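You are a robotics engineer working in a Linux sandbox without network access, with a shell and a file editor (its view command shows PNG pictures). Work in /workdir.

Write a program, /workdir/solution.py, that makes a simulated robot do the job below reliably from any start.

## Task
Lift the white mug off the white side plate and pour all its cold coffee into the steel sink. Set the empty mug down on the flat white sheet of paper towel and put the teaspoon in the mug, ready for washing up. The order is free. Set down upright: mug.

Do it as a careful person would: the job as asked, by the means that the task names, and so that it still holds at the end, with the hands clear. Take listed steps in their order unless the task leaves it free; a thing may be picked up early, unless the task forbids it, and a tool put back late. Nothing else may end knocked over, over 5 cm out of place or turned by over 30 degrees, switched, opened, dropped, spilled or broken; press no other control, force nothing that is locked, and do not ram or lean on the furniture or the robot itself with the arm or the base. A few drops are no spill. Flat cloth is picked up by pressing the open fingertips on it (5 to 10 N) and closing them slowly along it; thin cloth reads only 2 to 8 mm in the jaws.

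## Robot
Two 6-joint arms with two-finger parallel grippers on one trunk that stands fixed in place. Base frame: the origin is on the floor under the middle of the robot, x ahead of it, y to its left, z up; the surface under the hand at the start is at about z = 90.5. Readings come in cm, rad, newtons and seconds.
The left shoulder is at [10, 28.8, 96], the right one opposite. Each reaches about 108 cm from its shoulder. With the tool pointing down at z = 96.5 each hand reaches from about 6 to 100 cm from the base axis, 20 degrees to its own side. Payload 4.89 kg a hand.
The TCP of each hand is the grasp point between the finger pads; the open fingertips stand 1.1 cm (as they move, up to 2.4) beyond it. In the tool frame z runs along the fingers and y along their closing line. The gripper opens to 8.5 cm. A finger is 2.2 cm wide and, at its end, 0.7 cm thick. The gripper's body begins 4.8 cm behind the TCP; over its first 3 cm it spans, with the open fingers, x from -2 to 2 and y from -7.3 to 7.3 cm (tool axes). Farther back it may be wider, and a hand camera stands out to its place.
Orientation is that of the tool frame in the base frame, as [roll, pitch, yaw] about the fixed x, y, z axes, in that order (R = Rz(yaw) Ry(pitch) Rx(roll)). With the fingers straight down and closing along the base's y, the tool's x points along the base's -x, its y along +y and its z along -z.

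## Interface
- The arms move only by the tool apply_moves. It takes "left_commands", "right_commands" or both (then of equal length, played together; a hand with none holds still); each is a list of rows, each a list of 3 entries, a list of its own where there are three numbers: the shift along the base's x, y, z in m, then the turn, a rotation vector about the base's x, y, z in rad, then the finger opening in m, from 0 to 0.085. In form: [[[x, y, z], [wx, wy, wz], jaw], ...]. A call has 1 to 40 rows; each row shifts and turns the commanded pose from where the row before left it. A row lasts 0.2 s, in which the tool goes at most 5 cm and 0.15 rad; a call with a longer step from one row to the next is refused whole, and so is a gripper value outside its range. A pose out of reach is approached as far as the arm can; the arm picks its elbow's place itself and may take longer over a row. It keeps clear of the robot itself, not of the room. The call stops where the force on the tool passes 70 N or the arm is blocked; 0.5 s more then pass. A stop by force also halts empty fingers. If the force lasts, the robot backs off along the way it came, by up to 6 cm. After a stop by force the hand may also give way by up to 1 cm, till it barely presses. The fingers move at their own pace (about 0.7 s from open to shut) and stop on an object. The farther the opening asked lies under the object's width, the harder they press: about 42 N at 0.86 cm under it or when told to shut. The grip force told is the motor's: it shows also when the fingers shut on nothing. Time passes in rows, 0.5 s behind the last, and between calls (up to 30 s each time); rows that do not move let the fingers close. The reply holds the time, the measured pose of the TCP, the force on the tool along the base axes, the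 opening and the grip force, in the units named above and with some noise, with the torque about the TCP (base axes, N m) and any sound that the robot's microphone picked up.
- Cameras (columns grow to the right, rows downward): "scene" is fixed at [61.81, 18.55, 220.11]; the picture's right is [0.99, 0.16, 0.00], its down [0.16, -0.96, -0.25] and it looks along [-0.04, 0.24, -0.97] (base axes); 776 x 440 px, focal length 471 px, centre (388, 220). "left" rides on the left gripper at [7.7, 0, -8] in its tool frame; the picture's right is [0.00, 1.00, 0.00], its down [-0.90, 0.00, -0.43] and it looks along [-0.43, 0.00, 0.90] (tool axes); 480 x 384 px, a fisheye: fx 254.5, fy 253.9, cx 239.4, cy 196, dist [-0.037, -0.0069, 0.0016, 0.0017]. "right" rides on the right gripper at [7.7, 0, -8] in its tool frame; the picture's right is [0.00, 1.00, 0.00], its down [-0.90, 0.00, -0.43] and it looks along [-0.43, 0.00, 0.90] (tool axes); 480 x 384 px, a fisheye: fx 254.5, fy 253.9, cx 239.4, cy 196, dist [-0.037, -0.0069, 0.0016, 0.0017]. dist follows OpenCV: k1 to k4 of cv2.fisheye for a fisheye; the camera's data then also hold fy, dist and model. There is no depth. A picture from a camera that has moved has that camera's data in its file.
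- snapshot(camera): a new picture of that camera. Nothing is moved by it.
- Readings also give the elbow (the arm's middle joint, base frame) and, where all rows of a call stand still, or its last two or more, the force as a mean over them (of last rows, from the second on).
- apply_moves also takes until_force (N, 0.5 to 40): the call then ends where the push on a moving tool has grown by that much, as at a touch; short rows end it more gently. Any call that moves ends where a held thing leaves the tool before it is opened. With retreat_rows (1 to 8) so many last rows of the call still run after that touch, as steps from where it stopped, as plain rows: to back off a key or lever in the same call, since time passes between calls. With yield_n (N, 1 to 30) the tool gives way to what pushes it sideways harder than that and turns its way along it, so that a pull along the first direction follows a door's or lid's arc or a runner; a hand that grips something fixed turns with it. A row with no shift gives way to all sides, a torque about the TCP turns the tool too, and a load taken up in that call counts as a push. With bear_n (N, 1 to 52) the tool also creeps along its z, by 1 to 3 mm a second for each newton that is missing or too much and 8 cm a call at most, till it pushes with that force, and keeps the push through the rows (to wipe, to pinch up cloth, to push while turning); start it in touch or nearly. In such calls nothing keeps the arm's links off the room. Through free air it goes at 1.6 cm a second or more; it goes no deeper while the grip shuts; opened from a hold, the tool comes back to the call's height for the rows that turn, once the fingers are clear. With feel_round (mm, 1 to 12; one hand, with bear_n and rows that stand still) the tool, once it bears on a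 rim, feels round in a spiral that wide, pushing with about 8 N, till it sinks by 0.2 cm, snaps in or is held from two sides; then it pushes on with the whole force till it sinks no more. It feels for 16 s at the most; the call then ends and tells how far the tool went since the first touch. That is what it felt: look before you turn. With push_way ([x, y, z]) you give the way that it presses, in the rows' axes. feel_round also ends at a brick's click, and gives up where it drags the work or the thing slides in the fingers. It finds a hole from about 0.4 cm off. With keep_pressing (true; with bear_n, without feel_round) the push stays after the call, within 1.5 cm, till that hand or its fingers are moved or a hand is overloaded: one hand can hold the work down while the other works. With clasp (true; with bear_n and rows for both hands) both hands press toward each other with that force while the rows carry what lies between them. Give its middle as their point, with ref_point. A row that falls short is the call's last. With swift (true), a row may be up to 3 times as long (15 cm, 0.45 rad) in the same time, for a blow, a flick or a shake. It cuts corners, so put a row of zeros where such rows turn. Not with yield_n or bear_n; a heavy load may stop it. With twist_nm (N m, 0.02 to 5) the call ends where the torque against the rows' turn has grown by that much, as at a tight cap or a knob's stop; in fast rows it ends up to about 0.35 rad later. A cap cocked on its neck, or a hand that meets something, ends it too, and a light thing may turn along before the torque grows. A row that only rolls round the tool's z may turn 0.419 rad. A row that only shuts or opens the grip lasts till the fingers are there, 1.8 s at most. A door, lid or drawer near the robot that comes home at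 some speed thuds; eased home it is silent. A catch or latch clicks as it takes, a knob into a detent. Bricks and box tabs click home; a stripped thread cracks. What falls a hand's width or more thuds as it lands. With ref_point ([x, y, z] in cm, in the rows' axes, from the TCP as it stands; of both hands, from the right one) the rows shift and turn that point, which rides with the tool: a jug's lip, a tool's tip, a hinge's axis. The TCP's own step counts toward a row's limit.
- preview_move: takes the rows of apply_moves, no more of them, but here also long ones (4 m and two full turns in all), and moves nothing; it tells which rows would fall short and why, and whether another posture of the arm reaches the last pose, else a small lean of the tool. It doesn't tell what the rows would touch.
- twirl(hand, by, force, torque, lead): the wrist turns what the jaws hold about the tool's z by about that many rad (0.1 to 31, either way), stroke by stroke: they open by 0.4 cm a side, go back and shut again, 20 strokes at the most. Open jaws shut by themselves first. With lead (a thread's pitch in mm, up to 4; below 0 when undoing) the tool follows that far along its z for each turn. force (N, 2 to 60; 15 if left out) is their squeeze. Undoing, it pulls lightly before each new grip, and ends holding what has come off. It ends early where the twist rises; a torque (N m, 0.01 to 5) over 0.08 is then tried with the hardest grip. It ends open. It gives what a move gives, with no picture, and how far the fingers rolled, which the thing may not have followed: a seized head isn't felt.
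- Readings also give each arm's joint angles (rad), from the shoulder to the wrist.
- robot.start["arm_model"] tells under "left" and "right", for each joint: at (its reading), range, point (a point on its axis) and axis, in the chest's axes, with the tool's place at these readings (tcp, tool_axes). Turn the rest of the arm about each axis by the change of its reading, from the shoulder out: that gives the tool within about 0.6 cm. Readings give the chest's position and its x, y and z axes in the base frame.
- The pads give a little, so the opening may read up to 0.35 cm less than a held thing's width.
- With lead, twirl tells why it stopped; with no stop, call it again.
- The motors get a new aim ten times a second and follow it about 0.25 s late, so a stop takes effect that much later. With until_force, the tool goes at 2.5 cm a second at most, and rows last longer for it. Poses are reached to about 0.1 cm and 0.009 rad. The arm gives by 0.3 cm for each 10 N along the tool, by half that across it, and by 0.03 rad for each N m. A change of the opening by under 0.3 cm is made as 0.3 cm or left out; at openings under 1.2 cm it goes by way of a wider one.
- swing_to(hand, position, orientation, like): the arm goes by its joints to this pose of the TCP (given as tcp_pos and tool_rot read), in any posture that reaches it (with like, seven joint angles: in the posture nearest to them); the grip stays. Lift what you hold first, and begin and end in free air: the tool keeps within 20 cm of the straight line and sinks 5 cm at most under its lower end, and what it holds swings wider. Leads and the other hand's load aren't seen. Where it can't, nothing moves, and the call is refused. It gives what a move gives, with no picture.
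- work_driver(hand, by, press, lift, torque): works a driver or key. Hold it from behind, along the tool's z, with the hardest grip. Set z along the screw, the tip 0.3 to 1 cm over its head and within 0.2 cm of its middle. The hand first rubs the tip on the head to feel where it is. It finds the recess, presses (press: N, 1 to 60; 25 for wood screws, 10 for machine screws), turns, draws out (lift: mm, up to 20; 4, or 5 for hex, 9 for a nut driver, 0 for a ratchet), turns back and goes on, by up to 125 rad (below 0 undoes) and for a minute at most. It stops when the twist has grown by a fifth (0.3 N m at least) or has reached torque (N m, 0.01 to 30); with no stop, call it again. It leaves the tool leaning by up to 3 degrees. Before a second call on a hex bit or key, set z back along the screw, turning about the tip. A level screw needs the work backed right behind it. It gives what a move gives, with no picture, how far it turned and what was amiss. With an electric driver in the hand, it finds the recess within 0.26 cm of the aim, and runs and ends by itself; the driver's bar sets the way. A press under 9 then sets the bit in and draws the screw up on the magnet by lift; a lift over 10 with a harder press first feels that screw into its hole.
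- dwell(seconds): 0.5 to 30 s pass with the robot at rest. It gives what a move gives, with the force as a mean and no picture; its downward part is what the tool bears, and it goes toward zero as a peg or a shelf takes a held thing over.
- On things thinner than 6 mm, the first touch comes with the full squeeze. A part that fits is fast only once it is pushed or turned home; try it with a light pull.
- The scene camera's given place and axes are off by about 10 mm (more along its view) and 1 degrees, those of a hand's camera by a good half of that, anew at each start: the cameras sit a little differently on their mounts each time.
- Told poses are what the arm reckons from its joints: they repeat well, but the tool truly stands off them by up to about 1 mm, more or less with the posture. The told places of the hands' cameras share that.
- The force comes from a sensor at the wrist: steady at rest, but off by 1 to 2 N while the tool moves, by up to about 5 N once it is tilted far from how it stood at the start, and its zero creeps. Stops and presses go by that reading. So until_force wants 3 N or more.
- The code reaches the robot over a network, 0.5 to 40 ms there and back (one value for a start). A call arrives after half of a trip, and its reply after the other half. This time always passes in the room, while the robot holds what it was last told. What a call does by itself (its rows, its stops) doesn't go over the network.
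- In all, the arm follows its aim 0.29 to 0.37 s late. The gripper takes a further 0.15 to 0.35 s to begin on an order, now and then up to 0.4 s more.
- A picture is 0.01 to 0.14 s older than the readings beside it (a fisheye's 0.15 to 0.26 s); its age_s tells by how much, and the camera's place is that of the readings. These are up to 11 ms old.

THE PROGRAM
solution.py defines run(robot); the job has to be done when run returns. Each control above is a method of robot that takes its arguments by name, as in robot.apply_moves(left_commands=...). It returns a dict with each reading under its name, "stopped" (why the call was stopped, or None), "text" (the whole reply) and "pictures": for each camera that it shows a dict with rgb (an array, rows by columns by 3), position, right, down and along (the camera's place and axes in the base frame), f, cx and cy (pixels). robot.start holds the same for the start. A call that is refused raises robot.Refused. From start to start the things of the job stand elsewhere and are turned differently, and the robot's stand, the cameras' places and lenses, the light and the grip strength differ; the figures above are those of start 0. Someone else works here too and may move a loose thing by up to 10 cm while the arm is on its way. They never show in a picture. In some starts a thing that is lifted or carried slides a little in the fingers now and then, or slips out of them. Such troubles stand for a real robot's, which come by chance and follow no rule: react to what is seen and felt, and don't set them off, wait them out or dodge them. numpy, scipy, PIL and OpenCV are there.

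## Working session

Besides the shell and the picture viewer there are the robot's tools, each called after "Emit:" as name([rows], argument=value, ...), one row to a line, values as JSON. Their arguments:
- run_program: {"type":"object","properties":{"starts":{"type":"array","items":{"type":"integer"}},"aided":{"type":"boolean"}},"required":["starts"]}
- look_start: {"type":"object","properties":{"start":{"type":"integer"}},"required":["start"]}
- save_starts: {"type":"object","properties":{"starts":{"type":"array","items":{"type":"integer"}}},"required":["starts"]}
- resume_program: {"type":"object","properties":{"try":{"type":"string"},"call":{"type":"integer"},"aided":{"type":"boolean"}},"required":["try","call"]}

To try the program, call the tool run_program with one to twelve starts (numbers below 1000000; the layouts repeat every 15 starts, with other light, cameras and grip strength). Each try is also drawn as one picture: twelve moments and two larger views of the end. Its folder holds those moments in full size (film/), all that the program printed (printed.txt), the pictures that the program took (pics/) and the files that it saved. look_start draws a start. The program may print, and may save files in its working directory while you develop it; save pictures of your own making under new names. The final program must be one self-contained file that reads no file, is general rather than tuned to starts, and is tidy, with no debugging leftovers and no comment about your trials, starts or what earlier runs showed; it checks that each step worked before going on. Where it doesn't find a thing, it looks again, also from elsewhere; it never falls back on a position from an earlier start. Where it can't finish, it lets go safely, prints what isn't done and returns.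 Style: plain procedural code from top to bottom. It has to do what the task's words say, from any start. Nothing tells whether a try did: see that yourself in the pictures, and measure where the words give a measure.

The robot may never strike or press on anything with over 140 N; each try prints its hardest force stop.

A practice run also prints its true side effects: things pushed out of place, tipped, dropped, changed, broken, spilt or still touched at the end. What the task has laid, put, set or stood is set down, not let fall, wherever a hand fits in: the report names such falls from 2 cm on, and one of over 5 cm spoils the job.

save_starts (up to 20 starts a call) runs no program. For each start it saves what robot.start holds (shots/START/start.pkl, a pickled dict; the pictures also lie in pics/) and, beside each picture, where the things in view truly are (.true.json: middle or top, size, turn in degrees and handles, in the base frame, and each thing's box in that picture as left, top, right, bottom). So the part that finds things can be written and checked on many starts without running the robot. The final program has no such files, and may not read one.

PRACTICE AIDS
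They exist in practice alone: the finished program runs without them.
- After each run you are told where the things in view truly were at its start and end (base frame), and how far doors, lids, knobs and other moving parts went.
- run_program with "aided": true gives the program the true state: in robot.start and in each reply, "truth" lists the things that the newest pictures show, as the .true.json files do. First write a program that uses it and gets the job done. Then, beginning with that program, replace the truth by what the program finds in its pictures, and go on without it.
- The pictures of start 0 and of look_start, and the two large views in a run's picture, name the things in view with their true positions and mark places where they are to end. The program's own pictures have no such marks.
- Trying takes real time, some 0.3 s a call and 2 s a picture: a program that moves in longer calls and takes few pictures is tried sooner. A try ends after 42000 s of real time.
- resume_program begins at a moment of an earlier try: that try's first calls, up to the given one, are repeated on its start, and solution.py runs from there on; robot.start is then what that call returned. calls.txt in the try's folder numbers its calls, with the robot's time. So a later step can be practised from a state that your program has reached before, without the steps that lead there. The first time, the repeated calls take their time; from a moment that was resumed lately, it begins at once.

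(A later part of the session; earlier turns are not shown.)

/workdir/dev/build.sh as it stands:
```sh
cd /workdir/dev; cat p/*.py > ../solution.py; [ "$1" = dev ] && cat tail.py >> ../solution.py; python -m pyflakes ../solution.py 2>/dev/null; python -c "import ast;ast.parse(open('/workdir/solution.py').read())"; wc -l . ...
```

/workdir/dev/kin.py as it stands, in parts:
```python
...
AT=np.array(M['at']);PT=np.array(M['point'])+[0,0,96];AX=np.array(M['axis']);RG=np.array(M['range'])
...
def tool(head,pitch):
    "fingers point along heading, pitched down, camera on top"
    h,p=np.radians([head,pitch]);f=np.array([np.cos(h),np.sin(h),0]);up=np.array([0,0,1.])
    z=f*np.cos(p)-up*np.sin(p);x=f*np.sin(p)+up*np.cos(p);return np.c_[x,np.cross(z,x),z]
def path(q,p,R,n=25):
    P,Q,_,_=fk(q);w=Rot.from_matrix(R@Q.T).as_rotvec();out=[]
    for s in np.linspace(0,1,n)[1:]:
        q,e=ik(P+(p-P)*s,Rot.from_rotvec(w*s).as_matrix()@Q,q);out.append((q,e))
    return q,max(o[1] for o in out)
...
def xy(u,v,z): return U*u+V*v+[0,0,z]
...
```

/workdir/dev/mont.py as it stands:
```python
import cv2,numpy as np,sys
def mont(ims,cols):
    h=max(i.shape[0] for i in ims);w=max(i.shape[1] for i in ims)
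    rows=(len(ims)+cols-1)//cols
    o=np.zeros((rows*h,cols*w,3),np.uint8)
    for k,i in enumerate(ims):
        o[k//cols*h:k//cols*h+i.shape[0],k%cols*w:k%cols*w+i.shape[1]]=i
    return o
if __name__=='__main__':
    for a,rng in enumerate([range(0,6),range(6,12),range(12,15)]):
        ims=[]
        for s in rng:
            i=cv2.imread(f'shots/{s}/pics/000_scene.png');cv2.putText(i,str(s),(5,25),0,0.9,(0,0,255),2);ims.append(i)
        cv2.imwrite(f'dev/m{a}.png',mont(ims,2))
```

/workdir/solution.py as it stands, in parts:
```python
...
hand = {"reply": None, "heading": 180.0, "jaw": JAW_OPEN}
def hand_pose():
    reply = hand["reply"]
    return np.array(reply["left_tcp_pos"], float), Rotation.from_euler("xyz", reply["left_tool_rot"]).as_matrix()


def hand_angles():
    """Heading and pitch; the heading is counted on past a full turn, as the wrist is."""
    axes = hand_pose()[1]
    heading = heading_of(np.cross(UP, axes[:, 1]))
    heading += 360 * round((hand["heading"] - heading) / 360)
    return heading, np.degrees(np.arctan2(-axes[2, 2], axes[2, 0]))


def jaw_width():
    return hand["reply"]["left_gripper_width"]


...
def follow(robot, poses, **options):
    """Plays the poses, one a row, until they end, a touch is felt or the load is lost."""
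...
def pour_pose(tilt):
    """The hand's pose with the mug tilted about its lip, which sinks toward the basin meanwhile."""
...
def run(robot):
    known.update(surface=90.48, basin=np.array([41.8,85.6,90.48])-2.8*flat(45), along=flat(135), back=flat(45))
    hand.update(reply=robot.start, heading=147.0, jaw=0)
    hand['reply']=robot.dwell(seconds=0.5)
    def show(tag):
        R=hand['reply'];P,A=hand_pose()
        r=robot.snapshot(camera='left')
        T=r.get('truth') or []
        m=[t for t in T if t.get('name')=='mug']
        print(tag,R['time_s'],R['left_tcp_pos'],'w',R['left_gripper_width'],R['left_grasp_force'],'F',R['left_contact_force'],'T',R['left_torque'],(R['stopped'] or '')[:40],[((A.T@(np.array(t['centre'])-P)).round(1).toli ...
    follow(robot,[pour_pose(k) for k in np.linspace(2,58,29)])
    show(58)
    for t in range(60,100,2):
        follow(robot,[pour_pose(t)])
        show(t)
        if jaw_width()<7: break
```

Emit:
resume_program(try="runs/012_start17", call=42, aided=true)

```text
start 17: the program ran to its end; ended at 89 s after 43 calls; force stops 0; side effects: mug tipped; mug is still touched; mug doesn't lie flat; picture: runs/014_start17/film.png
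truly, at the start (base frame, cm): mug middle [82.1, 22.7, 96.4], turned -135.0 degrees; kitchen sink middle [41.8, 85.6, 70.8], turned -45.0 degrees; paper towel middle [67.2, 42.4, 90.5], its own corners [[65.3, 55.7, 90.5], [53.9, 40.6, 90.5], [69.0, 29.1, 90.5], [80.5, 44.3, 90.5]], 100% lying open; teaspoon middle [52.3, 42.6, 91.2], turned 21.0 degrees
truly, at the end (base frame, cm): mug middle [44.7, 72.6, 98.8], turned 137.0 degrees; kitchen sink middle [41.8, 85.6, 70.8], turned -45.0 degrees; paper towel middle [67.2, 42.4, 90.5], its own corners [[65.3, 55.7, 90.5], [53.9, 40.6, 90.5], [69.0, 29.1, 90.5], [80.5, 44.3, 90.5]], 100% lying open; teaspoon middle [52.3, 42.6, 91.2], turned 21.0 degrees; dish soap middle [71.6, 87.9, 100.5], turned -45.0 degrees; tumbler middle [75.6, 67.2, 96.3], turned -135.0 degrees; kitchen sink faucet lever middle [50.3, 106.2, 110.3], turned to -0.0 degrees (shut 0.0, open 28.0)
truly, parts that move: kitchen sink faucet lever turns from 0 (shut) to 28 (open) degrees: -0 at the start, -0 to -0 on the way, -0 at the end
58 72.6 [44.67, 72.63, 96.86] w 7.71 23.6 F [-0.2, 0.2, -3.5] T [0.05, 0.1, -0.01]  [([-3.1, 0.0, 0.8], 58)]
60 73.4 [44.54, 72.62, 96.58] w 7.71 23.6 F [-0.2, 0.6, -3.8] T [0.01, 0.1, -0.01]  [([-3.1, 0.1, 0.7], 60)]
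62 74.2 [44.55, 72.77, 96.43] w 7.71 23.4 F [-0.3, -0.1, -3.6] T [0.1, 0.09, 0.01]  [([-3.0, 0.0, 0.6], 62)]
64 75.1 [44.52, 72.65, 96.16] w 7.71 23.8 F [0.2, -0.5, -3.2] T [0.15, 0.15, 0.02]  [([-3.0, 0.1, 0.7], 64)]
66 75.9 [44.35, 72.84, 95.91] w 7.71 24.1 F [0.2, -0.4, -3.4] T [0.15, 0.16, 0.0]  [([-3.0, -0.0, 0.8], 66)]
68 76.7 [44.35, 72.82, 95.69] w 7.71 24.0 F [-0.1, -0.1, -3.6] T [0.11, 0.11, 0.0]  [([-3.0, -0.0, 0.7], 68)]
70 77.6 [44.23, 72.96, 95.43] w 7.71 24.0 F [-0.6, -0.1, -2.9] T [0.13, 0.08, 0.03]  [([-3.1, 0.0, 0.7], 70)]
72 78.4 [44.1, 72.93, 95.62] w 7.71 23.7 F [-0.5, 0.1, -3.7] T [0.08, 0.04, -0.01]  [([-3.0, 0.1, 0.6], 72)]
74 79.2 [44.08, 73.04, 95.69] w 7.71 23.8 F [-0.7, -0.6, -3.4] T [0.15, 0.02, 0.05]  [([-3.1, 0.0, 0.7], 74)]
76 80.1 [43.95, 73.12, 95.9] w 7.71 23.9 F [0.2, -0.2, -3.6] T [0.1, 0.12, -0.01]  [([-3.0, 0.0, 0.7], 76)]
78 81.0 [43.77, 73.18, 95.9] w 7.71 23.5 F [0.4, 0.0, -3.6] T [0.07, 0.13, -0.03]  [([-3.0, 0.0, 0.7], 78)]
80 81.9 [43.78, 73.14, 96.05] w 7.71 23.6 F [-0.2, 0.1, -2.9] T [0.09, 0.08, -0.01]  [([-3.0, 0.1, 0.7], 80)]
82 82.7 [43.63, 73.33, 96.19] w 7.71 23.3 F [0.0, 0.5, -3.0] T [0.02, 0.1, -0.06]  [([-3.0, 0.0, 0.7], 82)]
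84 83.5 [43.53, 73.41, 96.29] w 7.71 23.6 F [-0.4, -0.2, -3.1] T [0.09, 0.03, 0.0]  [([-3.1, 0.1, 0.7], 84)]
86 84.4 [43.49, 73.39, 96.41] w 7.71 23.7 F [-0.2, -0.8, -2.5] T [0.17, 0.07, 0.06]  [([-3.1, 0.0, 0.7], 86)]
88 85.2 [43.22, 73.52, 96.38] w 7.71 23.3 F [-0.9, 0.0, -2.4] T [0.11, 0.04, 0.02]  [([-3.1, 0.1, 0.7], 88)]
90 86.0 [43.25, 73.57, 96.6] w 7.71 23.5 F [-0.8, -0.7, -2.4] T [0.17, 0.04, 0.08]  [([-3.1, 0.0, 0.7], 90)]
92 86.8 [43.08, 73.74, 96.63] w 7.71 23.5 F [-0.6, -0.4, -2.5] T [0.12, 0.05, 0.05]  [([-3.0, -0.0, 0.7], 92)]
94 87.7 [42.9, 73.76, 96.8] w 7.71 23.6 F [-0.1, -0.5, -2.2] T [0.15, 0.11, 0.02]  [([-3.0, 0.0, 0.7], 94)]
96 88.5 [42.86, 73.86, 96.79] w 7.71 23.5 F [-0.5, -0.6, -2.5] T [0.12, 0.05, 0.08]  [([-3.0, 0.1, 0.7], 96)]
98 89.3 [42.66, 73.88, 96.8] w 7.71 23.7 F [-0.8, -0.3, -3.0] T [0.09, 0.0, 0.06]  [([-3.0, 0.1, 0.7], 98)]
```

```bash
cd /workdir; ls runs/013_start17/pics runs/013_start17/film | head -50; cd dev; python - <<'E'
import cv2,glob
from mont import mont
f=sorted(glob.glob('../runs/013_start17/pics/*left*.png'))[-4:]+sorted(glob.glob('../runs/014_start17/pics/*left*.png'))[5::5][:4]
print(f)
cv2.imwrite('m0.png',mont([cv2.resize(cv2.imread(k),None,fx=.75,fy=.75) for k in f],4))
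E
```

```text
runs/013_start17/film:
00_0s.png
01_6s.png
02_16s.png
03_23s.png
04_32s.png
05_37s.png
06_51s.png
07_57s.png
08_64s.png
09_69s.png
10_74s.png
11_77s.png

runs/013_start17/pics:
052_left.json
052_left.png
054_left.json
054_left.png
056_left.json
056_left.png
059_left.json
059_left.png
061_left.json
061_left.png
063_left.json
063_left.png
066_left.json
066_left.png
068_left.json
068_left.png
070_left.json
070_left.png
['../runs/013_start17/pics/063_left.png', '../runs/013_start17/pics/066_left.png', '../runs/013_start17/pics/068_left.png', '../runs/013_start17/pics/070_left.png', '../runs/014_start17/pics/065_left.png', '../runs/014_start17/pics/076_left.png', '../runs/014_start17/pics/087_left.png', '../runs/014_start17/pics/097_left.png']
```

View /workdir/dev/m0.png

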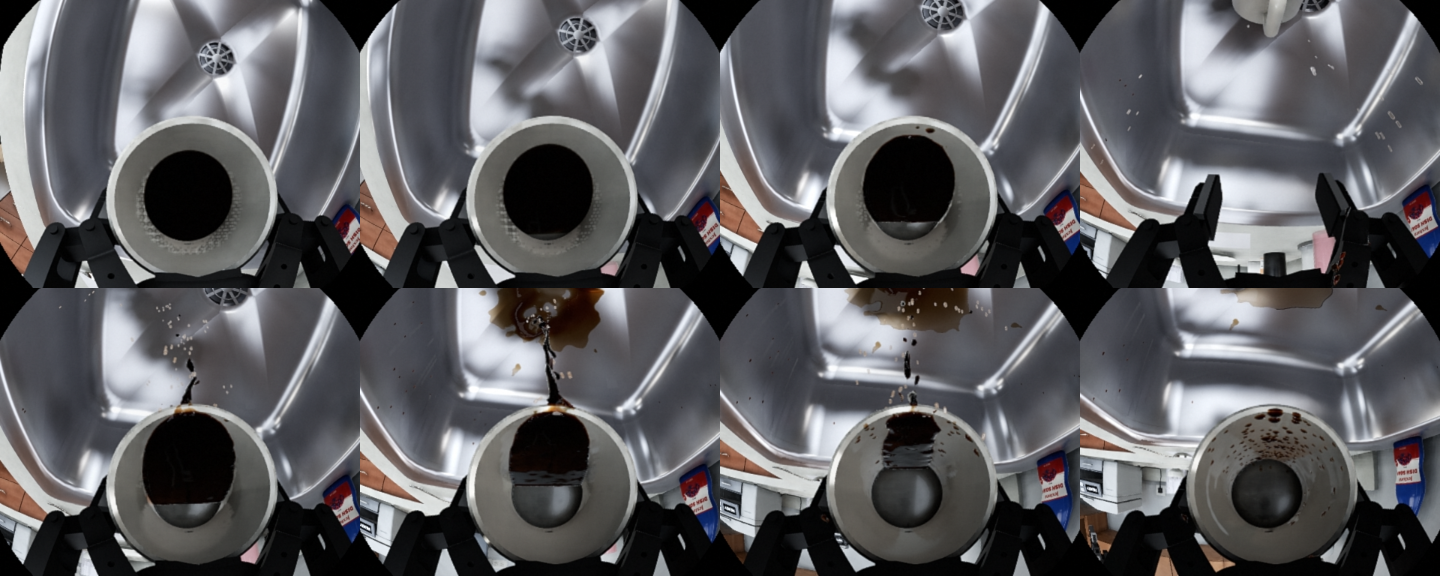

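```bash
cd /workdir; python - <<'E'
s=open('/workdir/solution.py').read()
i=s.index("    follow(robot,[pour_pose(k) for k in np.linspace(2,58,29)])")
open('/workdir/dev/exp_head.py','w').write(s[:i])
s=s[:i]+'''    P=hand_pose()[0];H=hand_angles()[0]
    for a,b in ((2,60),(62,120)):
        follow(robot,[(P,H,45+k) for k in np.arange(a,b+1,2)])
        print(hand_angles(),hand['reply']['stopped'])
        show(b)
        if jaw_width()<7: break
    for _ in range(2):
        hand['reply']=robot.dwell(seconds=0.5);show('after')
'''
open('/workdir/solution.py','w').write(s)
E
```

```text
(no output)
```

Emit:
resume_program(try="runs/012_start17", call=42, aided=true)

```text
start 17: the program ran to its end; ended at 81 s after 9 calls; force stops 0; side effects: mug tipped; mug is still touched; mug doesn't lie flat; picture: runs/015_start17/film.png
truly, at the start (base frame, cm): mug middle [82.1, 22.7, 96.4], turned -135.0 degrees; kitchen sink middle [41.8, 85.6, 70.8], turned -45.0 degrees; paper towel middle [67.2, 42.4, 90.5], its own corners [[65.3, 55.7, 90.5], [53.9, 40.6, 90.5], [69.0, 29.1, 90.5], [80.5, 44.3, 90.5]], 100% lying open; teaspoon middle [52.3, 42.6, 91.2], turned 21.0 degrees
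truly, at the end (base frame, cm): mug middle [45.1, 71.9, 105.9], turned 144.0 degrees; kitchen sink middle [41.8, 85.6, 70.8], turned -45.0 degrees; paper towel middle [67.2, 42.4, 90.5], its own corners [[65.3, 55.7, 90.5], [53.9, 40.6, 90.5], [69.0, 29.1, 90.5], [80.5, 44.3, 90.5]], 100% lying open; teaspoon middle [52.3, 42.6, 91.2], turned 21.0 degrees; dish soap middle [71.6, 87.9, 100.5], turned -45.0 degrees; tumbler middle [75.6, 67.2, 96.3], turned -135.0 degrees; kitchen sink faucet lever middle [50.3, 106.2, 110.3], turned to -0.0 degrees (shut 0.0, open 28.0)
truly, parts that move: kitchen sink faucet lever turns from 0 (shut) to 28 (open) degrees: -0 at the start, -0 to -0 on the way, -0 at the end
(np.float64(146.3247569549551), np.float64(104.7823135967537)) None
60 72.7 [43.91, 72.69, 103.08] w 7.71 23.4 F [-0.3, 0.2, -3.5] T [0.07, 0.1, -0.01]  [([-3.0, 0.0, 0.7], 60)]
(np.float64(146.37743826179252), np.float64(165.0009789737859)) None
120 79.3 [43.92, 72.63, 103.12] w 7.71 24.4 F [-1.3, -1.3, -2.1] T [0.13, 0.09, 0.22]  [([-3.0, 0.0, 0.6], 120)]
after 80.4 [43.92, 72.65, 103.11] w 7.71 24.1 F [-1.2, -0.8, -2.4] T [0.09, 0.05, 0.15]  [([-3.1, 0.0, 0.6], 120)]
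after 81.4 [43.92, 72.65, 103.11] w 7.71 23.3 F [-1.5, -1.0, -2.4] T [0.1, 0.05, 0.19]  [([-3.1, 0.0, 0.6], 120)]
```

```bash
cd /workdir; for d in runs/006_start0 runs/008_start5 runs/007_start9 runs/008_start1; do echo $d; grep "inhand" $d/log.txt | head -12 | cut -c1-90; done
```

```text
runs/006_start0
   inhand held0 [-3.6 -0.   1. ] tilt 0 yaw-h 180 w 7.72
   inhand held1 [-3.6  0.   1.1] tilt 0 yaw-h 180 w 7.72
   inhand held2 [-3.7  0.   1. ] tilt 0 yaw-h 180 w 7.72
   inhand held3 [-4.2  0.   1.8] tilt 4 yaw-h 180 w 7.76
   inhand tilt75 [-4.4  0.   1.9] tilt 71 yaw-h 180 w 7.76
   inhand tilt120 [-4.3 -0.   1.9] tilt 116 yaw-h 360 w 7.76
   inhand back70 [-4.2  0.1  2.2] tilt 62 yaw-h 180 w 7.76
   inhand back0 [-4.1  0.1  2.2] tilt 8 yaw-h 180 w 7.76
   inhand tw3 [-4.1  0.1  2.2] tilt 8 yaw-h 180 w 7.76
   inhand tw4 [-4.5 -0.   2.5] tilt 10 yaw-h 180 w 7.76
   inhand sp4 [1.6 0.3 2.8] tilt 89 yaw-h 349 w 0.28
   inhand sp5 [1.6 0.3 2.8] tilt 88 yaw-h 351 w 0.28
runs/008_start5
   inhand held0 [-3.  -0.1  0.7] tilt 0 yaw-h 180 w 7.71
   inhand held1 [-3.1 -0.2  0.8] tilt 0 yaw-h 180 w 7.71
   inhand held2 [-3.  -0.   0.8] tilt 0 yaw-h 180 w 7.71
   inhand held3 [-3.8  0.   1.6] tilt 2 yaw-h 180 w 7.71
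   inhand tilt75 [-3.8 -0.1  1.5] tilt 73 yaw-h 180 w 7.71
   inhand tilt120 [-3.9 -0.1  1.5] tilt 118 yaw-h 359 w 7.71
   inhand back70 [-3.7 -0.   1.5] tilt 68 yaw-h 180 w 7.71
   inhand back0 [-3.8  0.   1.7] tilt 2 yaw-h 180 w 7.71
   inhand tw3 [-4.2 -0.   2.2] tilt 5 yaw-h 180 w 7.76
   inhand tw4 [-4.4  0.   2.7] tilt 8 yaw-h 180 w 7.76
   inhand sp4 [ 1.5 -0.1  3.2] tilt 0 yaw-h 359 w 0.77
   inhand sp5 [ 1.5 -0.1  3.2] tilt 0 yaw-h 360 w 0.77
runs/007_start9
   inhand held0 [-3.7  0.   1. ] tilt 0 yaw-h 180 w 7.71
   inhand held1 [-3.7  0.   1. ] tilt 0 yaw-h 180 w 7.71
   inhand held2 [-3.9  0.   1.2] tilt 1 yaw-h 180 w 7.71
   inhand held3 [-4.1 -0.   1.7] tilt 2 yaw-h 180 w 7.75
   inhand tilt75 [-4.2 -0.1  1.6] tilt 73 yaw-h 180 w 7.75
   inhand tilt120 [-4.2 -0.1  1.7] tilt 118 yaw-h 360 w 7.75
   inhand back70 [-4.1 -0.   1.6] tilt 68 yaw-h 180 w 7.75
   inhand back0 [-4.2 -0.   1.7] tilt 2 yaw-h 180 w 7.75
   inhand tw3 [-4.3 -0.   1.6] tilt 2 yaw-h 180 w 7.75
   inhand tw4 [-4.2 -0.   1.7] tilt 2 yaw-h 180 w 7.75
   inhand sp4 [1.4 0.  3.2] tilt 0 yaw-h 360 w 0.76
   inhand sp5 [1.5 0.  3.1] tilt 0 yaw-h 360 w 0.76
runs/008_start1
   inhand held0 [-3.1 -0.1  0.8] tilt 0 yaw-h 180 w 7.72
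   inhand held1 [-4.9 -0.1  2.9] tilt 0 yaw-h 180 w 7.8
   inhand held2 [-4.9  0.   2.9] tilt 1 yaw-h 180 w 7.8
   inhand held3 [-4.9 -0.1  3.5] tilt 6 yaw-h 180 w 7.8
   inhand tilt75 [-2.2  0.1  6.3] tilt 29 yaw-h 180 w 7.8
   inhand tilt120 [5.7 0.2 2.9] tilt 20 yaw-h 180 w 7.8
   inhand back70 [2.1 0.  6.6] tilt 17 yaw-h 180 w 7.8
   inhand lost [-16.6  -5.4  19.2] tilt 89 yaw-h 232 w 0.0
   inhand losts [-16.6  -5.5  19.3] tilt 89 yaw-h 232 w 0.0
```

```bash
cd /workdir; for s in 19 21; do echo == $s; sed -n '/e True/,$p' runs/012_start$s/log.txt | cut -c1-140 | grep -v "find_disc\|find_towel"; done
```

```text
== 19
 104.3 p14 locate_mug -> view rim [74.33 35.34 100.89] h 295.8433419907857 e True
 108.3 p15 find_spoon -> (0.80 [50.86 32.04 90.39] 150.75)
 108.3 p15 choose_grasp -> 150.75
 112.0 p16  find_spoon -> (0.77 [50.86 32.06 90.39] 152.25)
 118.2 p17  find_spoon -> (0.53 [50.69 32.24 90.39] 152.25)
 122.4     STOP stopped in row 8 (left hand): the force on the tool changed  [53.22, 30.94, 93.08] []
 125.2 p17  set_jaw -> None   tcp [53.2, 30.91, 93.27] w 0.76 F [1.3, -0.4, -0.1]
 126.6     STOP stopped in row 5 (left hand): the held thing left the tool;  [53.19, 30.92, 96.22] []
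 128.5 p17  set_jaw -> None   tcp [53.18, 30.92, 96.23] w 3.0 F [0.9, 0.0, -0.2]
 130.9 p17 take_spoon -> False   tcp [53.16, 30.93, 107.42] w 3.0 F [0.9, -0.2, -0.7]
 134.3 p18  find_mug -> (0.81 [74.33 35.49 101.19])
 134.3 p18  find_bar -> (0.14 291.84)
 134.3 p18 locate_mug -> view rim [74.32 35.38 100.89] h 291.8433419907857 e True
 134.3 p18 find_bar -> (0.11 324.84)
 138.3 p19 find_spoon -> (0.77 [51.04 32.09 90.39] 149.75)
 138.3 p19 choose_grasp -> 149.75
 141.6 p20  find_spoon -> (0.75 [50.98 32.19 90.39] 150.00)
 147.8 p21  find_spoon -> (0.52 [50.88 32.29 90.39] 150.75)
 152.0     STOP stopped in row 8 (left hand): the force on the tool changed  [53.34, 30.89, 93.08] []
 154.9 p21  set_jaw -> None   tcp [53.32, 30.93, 93.28] w 0.76 F [1.5, 0.0, -0.5]
 158.9 p21 take_spoon -> True   tcp [53.31, 30.91, 107.36] w 0.76 F [1.3, 0.0, -0.8]
 163.9 p22  find_mug -> (0.70 [74.32 35.53 101.19])
 167.6 p23  find_mug -> (0.64 [74.32 35.53 101.19])
 177.7 p24  set_jaw -> None   tcp [74.56, 35.42, 100.19] w 2.0 F [-0.9, -1.2, 1.3]
 183.1 p24 stand_spoon_in_mug -> None
 188.9 p25  find_mug -> (0.79 [74.17 35.38 101.19])
 188.9 p25  find_bar -> (0.13 295.84)
 188.9 p25 locate_mug -> view rim [74.30 35.39 100.93] h 295.8433419907857 e True
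 188.9 p25 find_bar -> (0.40 358.84)
== 21
 110.3 p15 locate_mug -> view rim [70.59 39.24 100.75] h 290.71205793944443 e True
 114.1 p16 find_spoon -> (0.75 [49.74 40.98 90.25] 136.00)
 114.1 p16 choose_grasp -> 136.00
 117.2 p17  find_spoon -> (0.72 [49.74 41.03 90.25] 136.00)
 123.6 p18  find_spoon -> (0.59 [49.71 41.25 90.25] 137.00)
 127.9     STOP stopped in row 8 (left hand): the force on the tool changed  [51.81, 39.33, 93.01] []
 130.7 p18  set_jaw -> None   tcp [51.86, 39.35, 93.19] w 0.76 F [-0.2, -0.6, -1.1]
 132.2     STOP stopped in row 5 (left hand): the held thing left the tool;  [51.87, 39.33, 96.12] []
 133.9 p18  set_jaw -> None   tcp [51.87, 39.33, 96.13] w 3.0 F [-0.6, -0.7, -1.0]
 136.4 p18 take_spoon -> False   tcp [51.82, 39.33, 107.18] w 3.0 F [-0.5, -1.0, -1.4]
 140.1 p19  find_mug -> (0.83 [70.44 39.24 101.05])
 140.1 p19  find_bar -> (0.11 296.71)
 140.1 p19 locate_mug -> view rim [70.55 39.18 100.75] h 296.71205793944443 e True
 140.1 p19 find_bar -> (0.04 326.71)
 143.9 p20 find_spoon -> (0.69 [49.79 40.93 90.25] 138.00)
 143.9 p20 choose_grasp -> 138.00
 147.2 p21  find_spoon -> (0.66 [49.79 40.97 90.25] 137.00)
 153.7 p22  find_spoon -> (0.44 [43.02 46.63 90.25] 322.00)
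 156.4 p22 take_spoon -> False   tcp [51.89, 39.0, 107.2] w 3.0 F [-0.9, -0.5, -1.1]
 159.9 p23  find_mug -> (0.83 [70.55 39.18 101.05])
 159.9 p23  find_bar -> (0.10 298.71)
 159.9 p23 locate_mug -> view rim [70.54 39.17 100.75] h 296.71205793944443 e True
 159.9 p23 find_bar -> (0.03 326.71)
 163.7 p24 find_spoon -> (0.67 [49.89 40.87 90.25] 138.00)
 163.7 p24 choose_grasp -> 138.00
 166.6 p25  find_spoon -> (0.67 [49.85 40.97 90.25] 137.00)
 173.0 p26  find_spoon -> (0.44 [43.42 46.23 90.25] 321.75)
 175.7 p26 take_spoon -> False   tcp [51.96, 39.05, 107.23] w 3.04 F [-0.4, -0.4, -1.0]
 179.2 p27  find_mug -> (0.83 [70.54 39.17 101.05])
 179.2 p27  find_bar -> (0.09 298.71)
 179.2 p27 locate_mug -> view rim [70.54 39.18 100.75] h 296.71205793944443 e True
 179.2 p27 find_bar -> (0.03 326.71)
 183.0 p28 find_spoon -> (0.67 [50.00 40.82 90.25] 137.75)
 183.0 p28 choose_grasp -> 137.75
 185.9 p29  find_spoon -> (0.68 [49.85 40.97 90.25] 137.25)
 192.3 p30  find_spoon -> (0.44 [49.71 40.99 90.25] 138.25)
 196.7     STOP stopped in row 8 (left hand): the force on the tool changed  [51.82, 39.04, 93.03] []
 199.7 p30  set_jaw -> None   tcp [51.82, 39.07, 93.17] w 0.76 F [-0.8, -0.7, -1.1]
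 203.9 p30 take_spoon -> True   tcp [51.82, 39.06, 107.23] w 0.76 F [-0.5, -1.0, -1.3]
 209.3 p31  find_mug -> (0.75 [70.54 39.33 101.05])
 213.2 p32  find_mug -> (0.75 [70.69 39.18 101.05])
 220.1     STOP stopped in row 14 (left hand): the force on the tool changed [70.82, 39.14, 100.62] []
 222.8 p33  set_jaw -> None   tcp [70.82, 39.14, 100.64] w 2.0 F [0.7, -1.7, 0.0]
 228.2 p33 stand_spoon_in_mug -> None
 234.1 p34  find_mug -> (0.82 [70.39 39.18 101.05])
 234.1 p34  find_bar -> (0.12 298.71)
 234.1 p34 locate_mug -> view rim [70.53 39.19 100.75] h 298.71205793944443 e True
 234.1 p34 find_bar -> (0.05 355.71)
 237.9 p35 find_spoon -> (0.18 [31.97 46.82 90.25] 142.50)
 243.6 p36 find_spoon -> (0.17 [54.33 18.45 90.25] 93.25)
 252.7 p37 find_spoon -> (0.29 [77.68 40.74 90.25] 181.50)
 256.2 p38 find_spoon -> (0.21 [69.56 33.73 90.25] 73.00)
 260.5 p39 find_spoon -> (0.14 [64.61 12.91 90.25] 140.25)
 264.0 p40 find_spoon -> (0.25 [108.54 34.49 90.25] 111.50)
 269.9 p41 find_spoon -> (0.17 [36.10 37.76 90.25] 98.75)
 273.4 p42 find_spoon -> (0.07 [41.62 50.65 90.25] 135.50)
```

```bash
cd /workdir; cp dev/aided.py solution.py
```

```text
(no output)
```

Emit:
run_program(starts=[18,20], aided=true)

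```text
start 18: the program ran to its end; ended at 42 s after 33 calls; force stops 0; side effects: none; picture: runs/016_start18/film.png
truly, at the start (base frame, cm): mug middle [85.7, 19.2, 96.4], turned -135.0 degrees; kitchen sink middle [45.3, 82.1, 70.8], turned -45.0 degrees; paper towel middle [70.7, 38.9, 90.5], its own corners [[68.8, 52.2, 90.5], [57.4, 37.0, 90.5], [72.6, 25.6, 90.5], [84.0, 40.8, 90.5]], 100% lying open; teaspoon middle [56.4, 42.7, 91.2], turned 155.0 degrees; copier copy key middle [41.0, -48.1, 110.2], slid to -0.0 (shut 0.0, open 0.2); copier scan key middle [37.9, -51.3, 110.2], slid to -0.0 (shut 0.0, open 0.2); copier clean key middle [40.2, -47.3, 107.0], slid to -0.0 (shut 0.0, open 0.2); copier stop key middle [37.0, -50.5, 107.0], slid to -0.0 (shut 0.0, open 0.2); copier lid middle [61.5, -56.4, 116.4], turned to -0.0 degrees (shut 0.0, open 43.0); copier ink door middle [30.9, -57.6, 100.9], turned to 0.0 degrees (shut 0.0, open 105.0); copier middle [57.2, -58.6, 101.9], turned -135.0 degrees; ink cartridge middle [35.7, -62.6, 100.3], turned -135.0 degrees; copier paper drawer middle [53.5, -54.9, 93.3], slid to 0.0 (shut 0.0, open 28.0); paper stack middle [56.6, -58.0, 92.9], turned -135.0 degrees
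truly, at the end (base frame, cm): mug middle [85.7, 19.2, 96.4], turned -135.0 degrees; kitchen sink middle [45.3, 82.1, 70.8], turned -45.0 degrees; paper towel middle [70.7, 38.9, 90.5], its own corners [[68.8, 52.2, 90.5], [57.4, 37.0, 90.5], [72.6, 25.6, 90.5], [84.0, 40.8, 90.5]], 100% lying open; teaspoon middle [56.9, 42.8, 91.2], turned 156.0 degrees; copier copy key middle [41.0, -48.1, 110.2], slid to -0.0 (shut 0.0, open 0.2); copier scan key middle [37.9, -51.3, 110.2], slid to -0.0 (shut 0.0, open 0.2); copier clean key middle [40.2, -47.3, 107.0], slid to -0.0 (shut 0.0, open 0.2); copier stop key middle [37.0, -50.5, 107.0], slid to -0.0 (shut 0.0, open 0.2); copier lid middle [61.5, -56.4, 116.4], turned to -0.0 degrees (shut 0.0, open 43.0); tumbler middle [79.2, 63.7, 96.3], turned -135.0 degrees; copier ink door middle [30.9, -57.6, 100.9], turned to 0.0 degrees (shut 0.0, open 105.0); copier middle [57.2, -58.6, 101.9], turned -135.0 degrees; ink cartridge middle [35.7, -62.6, 100.3], turned -135.0 degrees; copier paper drawer middle [53.5, -54.9, 93.3], slid to 0.0 (shut 0.0, open 28.0); side plate middle [87.0, 20.5, 91.5], turned -135.0 degrees; paper stack middle [56.6, -58.0, 92.9], turned -135.0 degrees
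truly, parts that move: copier copy key slides from 0 (shut) to 2 (open) mm: -0 at the start, -0 to -0 on the way, -0 at the end; copier scan key slides from 0 (shut) to 2 (open) mm: -0 at the start, -0 to -0 on the way, -0 at the end; copier clean key slides from 0 (shut) to 2 (open) mm: -0 at the start, -0 to -0 on the way, -0 at the end; copier stop key slides from 0 (shut) to 2 (open) mm: -0 at the start, -0 to -0 on the way, -0 at the end; copier lid turns from 0 (shut) to 43 (open) degrees: -0 at the start, -0 to -0 on the way, -0 at the end; copier ink door turns from 0 (shut) to 105 (open) degrees: 0 at the start, 0 to 0 on the way, 0 at the end; copier paper drawer slides from 0 (shut) to 280 (open) mm: 0 at the start, 0 to 0 on the way, 0 at the end; kitchen sink faucet lever turns from 0 (shut) to 28 (open) degrees: -0 at the start, -0 to -0 on the way, -0 at the end
lift 39.2 [57.31, 42.27, 96.0] F [0.1, -0.5, -0.9] w 0.0 15.2 [-15, 6, 111, 118, 90, -40] stopped in row 5 (left hand): the held thing left the tool; the comman
LOST lift {'name': 'teaspoon', 'centre': [56.9, 42.8, 91.2], 'size': [14.0, 2.9, 1.4], 'yaw': 156.0, 'tilt': 18, 'foot_top_z': [90.1, 92.4], 'handles': [[58.6, 42.0, 91.2]]}

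start 20: the program ran to its end; ended at 170 s after 114 calls; force stops 0; side effects: none; picture: runs/016_start20/film.png
truly, at the start (base frame, cm): mug middle [82.1, 22.7, 96.4], turned -135.0 degrees; kitchen sink middle [41.8, 85.6, 70.8], turned -45.0 degrees; paper towel middle [67.2, 42.4, 90.5], its own corners [[65.3, 55.7, 90.5], [53.9, 40.6, 90.5], [69.0, 29.1, 90.5], [80.5, 44.3, 90.5]], 100% lying open; teaspoon middle [52.7, 41.2, 91.2], turned 62.0 degrees; copier copy key middle [37.5, -44.6, 110.2], slid to -0.0 (shut 0.0, open 0.2); copier scan key middle [34.3, -47.7, 110.2], slid to -0.0 (shut 0.0, open 0.2); copier lid middle [58.0, -52.9, 116.4], turned to -0.0 degrees (shut 0.0, open 43.0); copier clean key middle [36.7, -43.7, 107.0], slid to -0.0 (shut 0.0, open 0.2); copier stop key middle [33.5, -46.9, 107.0], slid to -0.0 (shut 0.0, open 0.2); copier middle [53.6, -55.0, 101.9], turned -135.0 degrees; copier ink door middle [27.3, -54.1, 100.9], turned to 0.0 degrees (shut 0.0, open 105.0); ink cartridge middle [32.2, -59.0, 100.3], turned -135.0 degrees; copier paper drawer middle [50.0, -51.4, 93.3], slid to 0.0 (shut 0.0, open 28.0); paper stack middle [53.0, -54.4, 92.9], turned -135.0 degrees
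truly, at the end (base frame, cm): mug middle [68.6, 41.9, 95.8], turned -70.0 degrees; kitchen sink middle [41.8, 85.6, 70.8], turned -45.0 degrees; paper towel middle [67.2, 42.5, 90.5], its own corners [[65.3, 55.8, 90.5], [53.9, 40.6, 90.5], [69.1, 29.2, 90.5], [80.5, 44.4, 90.5]], 100% lying open; teaspoon middle [69.6, 43.7, 97.6], turned -180.0 degrees; copier copy key middle [37.5, -44.6, 110.2], slid to -0.0 (shut 0.0, open 0.2); copier scan key middle [34.3, -47.7, 110.2], slid to -0.0 (shut 0.0, open 0.2); copier lid middle [58.0, -52.9, 116.4], turned to -0.0 degrees (shut 0.0, open 43.0); copier clean key middle [36.7, -43.7, 107.0], slid to -0.0 (shut 0.0, open 0.2); copier stop key middle [33.5, -46.9, 107.0], slid to -0.0 (shut 0.0, open 0.2); paper towel roll middle [88.5, 63.1, 105.7], turned -135.0 degrees; tumbler middle [75.6, 67.2, 96.3], turned -135.0 degrees; paper towel stand middle [88.5, 63.1, 108.8], turned -135.0 degrees; copier middle [53.6, -55.0, 101.9], turned -135.0 degrees; mug middle [95.4, 43.2, 95.8], turned -45.0 degrees; side plate middle [83.4, 24.1, 91.5], turned -135.0 degrees; copier ink door middle [27.3, -54.1, 100.9], turned to 0.0 degrees (shut 0.0, open 105.0)
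truly, parts that move: copier copy key slides from 0 (shut) to 2 (open) mm: -0 at the start, -0 to -0 on the way, -0 at the end; copier scan key slides from 0 (shut) to 2 (open) mm: -0 at the start, -0 to -0 on the way, -0 at the end; copier lid turns from 0 (shut) to 43 (open) degrees: -0 at the start, -0 to -0 on the way, -0 at the end; copier clean key slides from 0 (shut) to 2 (open) mm: -0 at the start, -0 to -0 on the way, -0 at the end; copier stop key slides from 0 (shut) to 2 (open) mm: -0 at the start, -0 to -0 on the way, -0 at the end; copier ink door turns from 0 (shut) to 105 (open) degrees: 0 at the start, 0 to 0 on the way, 0 at the end; copier paper drawer slides from 0 (shut) to 280 (open) mm: 0 at the start, 0 to 0 on the way, 0 at the end; kitchen sink faucet lever turns from 0 (shut) to 28 (open) degrees: -0 at the start, -0 to -0 on the way, -0 at the end
tip at [-1.45 -0.   -9.83]
spoon-mug [ 1.6  0.  -3.5] mug-towel [ 0.8  1.2 10.6]
```

```bash
cd /workdir; for d in runs/016_start*; do echo $d; grep -v "^snap" $d/log.txt | cut -c1-150 | sed -n '/^grip/,$p' | head -22; done
```

```text
runs/016_start18
grip 36.9 [57.35, 42.27, 92.97] F [0.3, -0.7, 0.1] w 0.71 20.2 [-16, 9, 114, 122, 90, -41] 
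   inhand rl3 [ 1.1 -0.   1.8] tilt 2 yaw-h 359 w 0.71
lift 39.2 [57.31, 42.27, 96.0] F [0.1, -0.5, -0.9] w 0.0 15.2 [-15, 6, 111, 118, 90, -40] stopped in row 5 (left hand): the held thing left the tool; 
   inhand lost [0.6 0.3 4.8] tilt 18 yaw-h 1 w 0.0
   inhand losts [0.6 0.3 4.8] tilt 18 yaw-h 1 w 0.0
runs/016_start20
grip 41.5 [83.36, 23.9, 99.08] F [0.3, 1.4, 1.9] w 7.7 27.1 [14, 39, 78, 144, 128, -130] 
   inhand held0 [-3.1 -0.   0.7] tilt 0 yaw-h 180 w 7.7
lift 44.2 [83.28, 23.93, 101.82] F [0.4, 0.8, -2.7] w 7.7 26.9 [14, 37, 76, 141, 128, -130] 
   inhand held1 [-3.2 -0.   0.6] tilt 0 yaw-h 180 w 7.7
carry 49.5 [67.24, 42.44, 101.92] F [-1.8, 0.5, -4.5] w 7.7 26.6 [3, 24, 88, 103, 135, -78] 
   inhand held2 [-3.1 -0.   0.7] tilt 0 yaw-h 180 w 7.7
sink 56.7 [44.43, 72.77, 101.9] F [-2.0, 1.4, -6.6] w 7.7 26.4 [-36, 13, 99, 92, 131, -61] 
   inhand held3 [-3.6 -0.   1.2] tilt 0 yaw-h 180 w 7.7
tilt 65.2 [44.02, 73.06, 95.75] F [2.1, 0.8, -2.7] w 7.7 26.9 [-70, 2, 120, 114, 61, -105] 
   inhand tilt75 [-3.6  0.   1.1] tilt 75 yaw-h 179 w 7.7
tilt 72.7 [41.26, 74.98, 97.29] F [5.2, 3.4, -1.2] w 7.7 27.0 [-87, 16, 113, 66, 34, -156] 
dw 75.2 [41.26, 74.95, 97.32] F [5.2, 3.4, -1.1] w 7.7 26.7 [-87, 16, 113, 66, 34, -156] 
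   inhand tilt120 [-3.6 -0.   1.1] tilt 120 yaw-h 359 w 7.7
back 78.9 [44.21, 72.9, 95.47] F [1.6, 0.7, -2.3] w 7.7 26.9 [-67, 2, 119, 117, 65, -101] 
   inhand back70 [-3.5  0.   1.1] tilt 69 yaw-h 179 w 7.7
back 83.2 [44.59, 72.75, 101.84] F [-2.9, 1.4, -5.8] w 7.7 26.6 [-36, 14, 99, 92, 131, -61] 
   inhand back0 [-3.5  0.   1.2] tilt 0 yaw-h 180 w 7.7
tw 90.1 [59.35, 34.63, 102.46] F [-0.8, 0.5, -2.4] w 7.7 26.6 [11, 8, 116, 142, 132, -116] 
   inhand tw3 [-3.6 -0.   1.2] tilt 1 yaw-h 180 w 7.7
tw 94.5 [68.29, 43.48, 100.99] F [-2.2, 1.7, -4.1] w 7.7 26.6 [1, 30, 76, 87, 131, -62] 
   inhand tw4 [-3.5  0.   1.1] tilt 0 yaw-h 180 w 7.7
down 98.2 [68.27, 43.53, 99.14] F [-2.5, 1.1, -4.2] w 7.7 26.6 [1, 31, 78, 90, 131, -62] stopped in row 12 (left hand): the force on the tool changed 
```

```bash
cd /workdir
cat dev/kin.py
```

```text
import numpy as np,pickle
from scipy.spatial.transform import Rotation as Rot
from geo import *
d0,_=load(0);M=d0['arm_model']['left']
AT=np.array(M['at']);PT=np.array(M['point'])+[0,0,96];AX=np.array(M['axis']);RG=np.array(M['range'])
TCP=np.array(M['tcp'])+[0,0,96];TR=np.array(M['tool_axes']).T
def fk(q):
    R=np.eye(3);t=np.zeros(3);pts=[];axs=[]
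    for i in range(7):
        p=R@PT[i]+t;a=R@AX[i];pts.append(p);axs.append(a)
        Q=Rot.from_rotvec(a*(q[i]-AT[i])).as_matrix();R=Q@R;t=Q@(t-p)+p
    return R@TCP+t,R@TR,np.array(pts),np.array(axs)
def ik(p,R,q,n=30):
    q=q.copy()
    for _ in range(n):
        P,Q,pts,axs=fk(q)
        e=np.r_[p-P,30*Rot.from_matrix(R@Q.T).as_rotvec()]
        if np.linalg.norm(e)<.01:break
        J=np.vstack([np.cross(axs,P-pts).T,30*axs.T])
        dq=J.T@np.linalg.solve(J@J.T+.5*np.eye(6),e);q+=dq/max(1,abs(dq).max()/.3)
    return q,np.linalg.norm(e)
def tool(head,pitch):
    "fingers point along heading, pitched down, camera on top"
    h,p=np.radians([head,pitch]);f=np.array([np.cos(h),np.sin(h),0]);up=np.array([0,0,1.])
    z=f*np.cos(p)-up*np.sin(p);x=f*np.sin(p)+up*np.cos(p);return np.c_[x,np.cross(z,x),z]
def path(q,p,R,n=25):
    P,Q,_,_=fk(q);w=Rot.from_matrix(R@Q.T).as_rotvec();out=[]
    for s in np.linspace(0,1,n)[1:]:
        q,e=ik(P+(p-P)*s,Rot.from_rotvec(w*s).as_matrix()@Q,q);out.append((q,e))
    return q,max(o[1] for o in out)
def show(n,q,e):
    P,Q,pts,_=fk(q);print(n,'err %.2f'%e,np.degrees(q[[0,1,3,4,5,6]]).round(),'LIM' if ((q<RG[:,0]-1e-6)|(q>RG[:,1]+1e-6)).any() else '','w1',uv(pts[4]).round(),'w2',uv(pts[5]).round(),'fl',uv(pts[6]).round(),'cam',uv(P+Q@[7.7,0,-8]).round())
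def xy(u,v,z): return U*u+V*v+[0,0,z]
if __name__=='__main__':
    q=AT.copy()
    q,e=path(q,np.array([55,30,118.]),tool(110,90));show('a',q,e)
    q,e=path(q,np.array([80,14,112.]),tool(45,65));show('look',q,e)
    for sh in (-5,0,5):
      for h in (0,20,45,70,100):
        qq,e=path(q,np.array([87,20.5,99.6])+U*sh,tool(h,45));show(f'grasp {sh} {h}',qq,e)
    q,e=path(q,np.array([87,20.5,106]),tool(45,45))
    for h in (135,155,175):
        qq,e=path(q,xy(-14,80,108),tool(h,45));show(f'sink {h}',qq,e)
        for t in (30,60,90,105,120):
            qq,e=path(qq,xy(-14,80,100),tool(h,45+t));show(f'   tilt {t}',qq,e)
```

```bash
cd /workdir/dev; cat > k2.py <<'E'
from kin import *
np.set_printoptions(linewidth=200,suppress=True)
q=AT.copy()
q,e=path(q,np.array([55,30,118.]),tool(110,90))
q,e=path(q,np.array([87,20.5,103]),tool(45,45));show('mug',q,e)
q0,e=path(q,np.array([70.7,38.9,103]),tool(70,45));show('towel',q0,e)
def fl(h): return np.array([np.cos(np.radians(h)),np.sin(np.radians(h)),0])
for h,sg,u,v in ((135,1,-14,80),(135,-1,-20,78),(90,1,-14,80),(90,-1,-14,80),(45,-1,-12,80),(45,1,-20,80)):
    qq,e=path(q0,xy(u,v,103),tool(h,45));show(f'H{h} side {sg}',qq,e)
    for t in (40,80,110):
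        qq,e=path(qq,xy(u,v,103),Rot.from_rotvec(fl(h)*sg*np.radians(t)).as_matrix()@tool(h,45));show(f'     {t}',qq,e)
print(np.degrees(RG).round())
E
python k2.py
```

```text
mug err 0.00 [  16.   43.   64.  133.  128. -128.]  w1 [ 33.  66. 116.] w2 [ 39.  55. 116.] fl [ 47.  66. 113.] cam [ 47.  76. 114.]
towel err 0.01 [   6.   22.   95.  131.  133. -110.]  w1 [ 14.  66. 118.] w2 [ 22.  56. 118.] fl [ 27.  68. 113.] cam [ 23.  77. 114.]
H135 side 1 err 0.00 [-28.   9. 103.  96. 132. -66.]  w1 [-12.  75. 123.] w2 [  0.  71. 123.] fl [ -4.  80. 113.] cam [-14.  80. 114.]
     40 err 0.01 [-31.  25.  81.  57. 125. -77.]  w1 [-11.  88. 124.] w2 [  1.  85. 124.] fl [ -4.  86. 111.] cam [-14.  87. 112.]
     80 err 0.00 [-32.  43.  64.  25. 122. -87.]  w1 [-10.  98. 116.] w2 [  3.  95. 116.] fl [ -4.  90. 105.] cam [-14.  91. 105.]
     110 err 0.00 [-32.  53.  60.   6. 122. -95.]  w1 [ -9. 102. 107.] w2 [  4.  99. 107.] fl [ -4.  89. 100.] cam [-14.  90.  99.]
H135 side -1 err 0.00 [-34.   3. 112. 104. 134. -74.]  w1 [-17.  71. 122.] w2 [ -5.  68. 122.] fl [-10.  78. 113.] cam [-20.  78. 114.]
     40 err 0.01 [-30.   0. 133. 159. 143. -71.]  w1 [-17.  62. 112.] w2 [ -5.  58. 112.] fl [-10.  72. 111.] cam [-20.  71. 112.]
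     80 err 0.00 [-28.  27. 137. 239. 152. -84.]  w1 [-16.  62.  96.] w2 [-4. 59. 96.] fl [-10.  68. 105.] cam [-20.  67. 105.]
     110 err 0.01 [ -28.   44.  123.  286.  151. -102.] LIM w1 [-14.  70.  88.] w2 [-1. 67. 88.] fl [-10.  69. 100.] cam [-20.  68.  99.]
H90 side 1 err 0.00 [ -29.   -2.  128.  151.  128. -128.]  w1 [-17.  63. 116.] w2 [ -4.  59. 116.] fl [ -7.  73. 113.] cam [-14.  80. 114.]
     40 err 0.00 [ -23.    9.  111.  105.  146. -122.]  w1 [-10.  71. 119.] w2 [  2.  67. 119.] fl [ -2.  77. 111.] cam [ -9.  85. 112.]
     80 err 0.00 [-21.  26.  92.  45. 155. -98.]  w1 [ -3.  82. 116.] w2 [  9.  77. 116.] fl [  0.  80. 105.] cam [ -6.  88. 105.]
     110 err 0.01 [-21.  42.  82.   1. 154. -74.]  w1 [  0.  89. 106.] w2 [ 12.  84. 106.] fl [ -0.  80. 100.] cam [-6. 87. 99.]
H90 side -1 err 0.00 [ -29.   -2.  128.  151.  128. -128.]  w1 [-17.  63. 116.] w2 [ -4.  59. 116.] fl [ -7.  73. 113.] cam [-14.  80. 114.]
     40 err 0.00 [ -40.   -4.  145.  197.  105. -121.]  w1 [-23.  56. 108.] w2 [-10.  55. 108.] fl [-11.  68. 111.] cam [-19.  75. 112.]
     80 err 0.00 [-50.  23. 152. 258.  86. -98.]  w1 [-26.  54.  96.] w2 [-14.  55.  96.] fl [-14.  66. 105.] cam [-22.  72. 105.]
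     110 err 0.01 [-48.  45. 144. 292.  89. -75.] LIM w1 [-26.  58.  87.] w2 [-13.  59.  87.] fl [-14.  66. 100.] cam [-21.  72.  99.]
H45 side -1 err 0.00 [ -45.  -12.  141.  174.   90. -180.] LIM w1 [-25.  56. 113.] w2 [-12.  56. 113.] fl [-12.  70. 113.] cam [-12.  80. 114.]
     40 err 0.01 [ -68.  -12.  148.  177.   46. -168.]  w1 [-32.  51. 110.] w2 [-20.  56. 110.] fl [-18.  70. 111.] cam [-19.  80. 112.]
     80 err 0.01 [ -79.   19.  151.  228.   13. -129.]  w1 [-36.  51.  98.] w2 [-26.  58.  98.] fl [-22.  70. 105.] cam [-23.  80. 105.]
     110 err 0.00 [-78.  39. 132. 307.  20. -32.] LIM w1 [-43.  62.  90.] w2 [-32.  69.  90.] fl [-21.  70. 100.] cam [-22.  80.  99.]
H45 side 1 err 0.00 [ -61.  -17.  144.  171.   79. -192.] LIM w1 [-30.  52. 113.] w2 [-18.  56. 113.] fl [-20.  70. 113.] cam [-20.  80. 114.]
     40 err 0.01 [ -39.   -1.  141.  191.  122. -206.] LIM w1 [-22.  58. 108.] w2 [-10.  57. 108.] fl [-14.  70. 111.] cam [-13.  80. 112.]
     80 err 0.00 [ -29.   28.  135.  238.  150. -251.] LIM w1 [-16.  64.  96.] w2 [-4. 61. 96.] fl [-10.  70. 105.] cam [ -9.  80. 105.]
     110 err 0.00 [ -30.   44.  124.  283.  145. -306.] LIM w1 [-15.  70.  88.] w2 [-3. 67. 88.] fl [-11.  70. 100.] cam [-10.  80.  99.]
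[[-170.  170.]
 [ -95.  112.]
 [   0.    0.]
 [   2.  164.]
 [ -66.  273.]
 [-170.  170.]
 [-175.  175.]]
```

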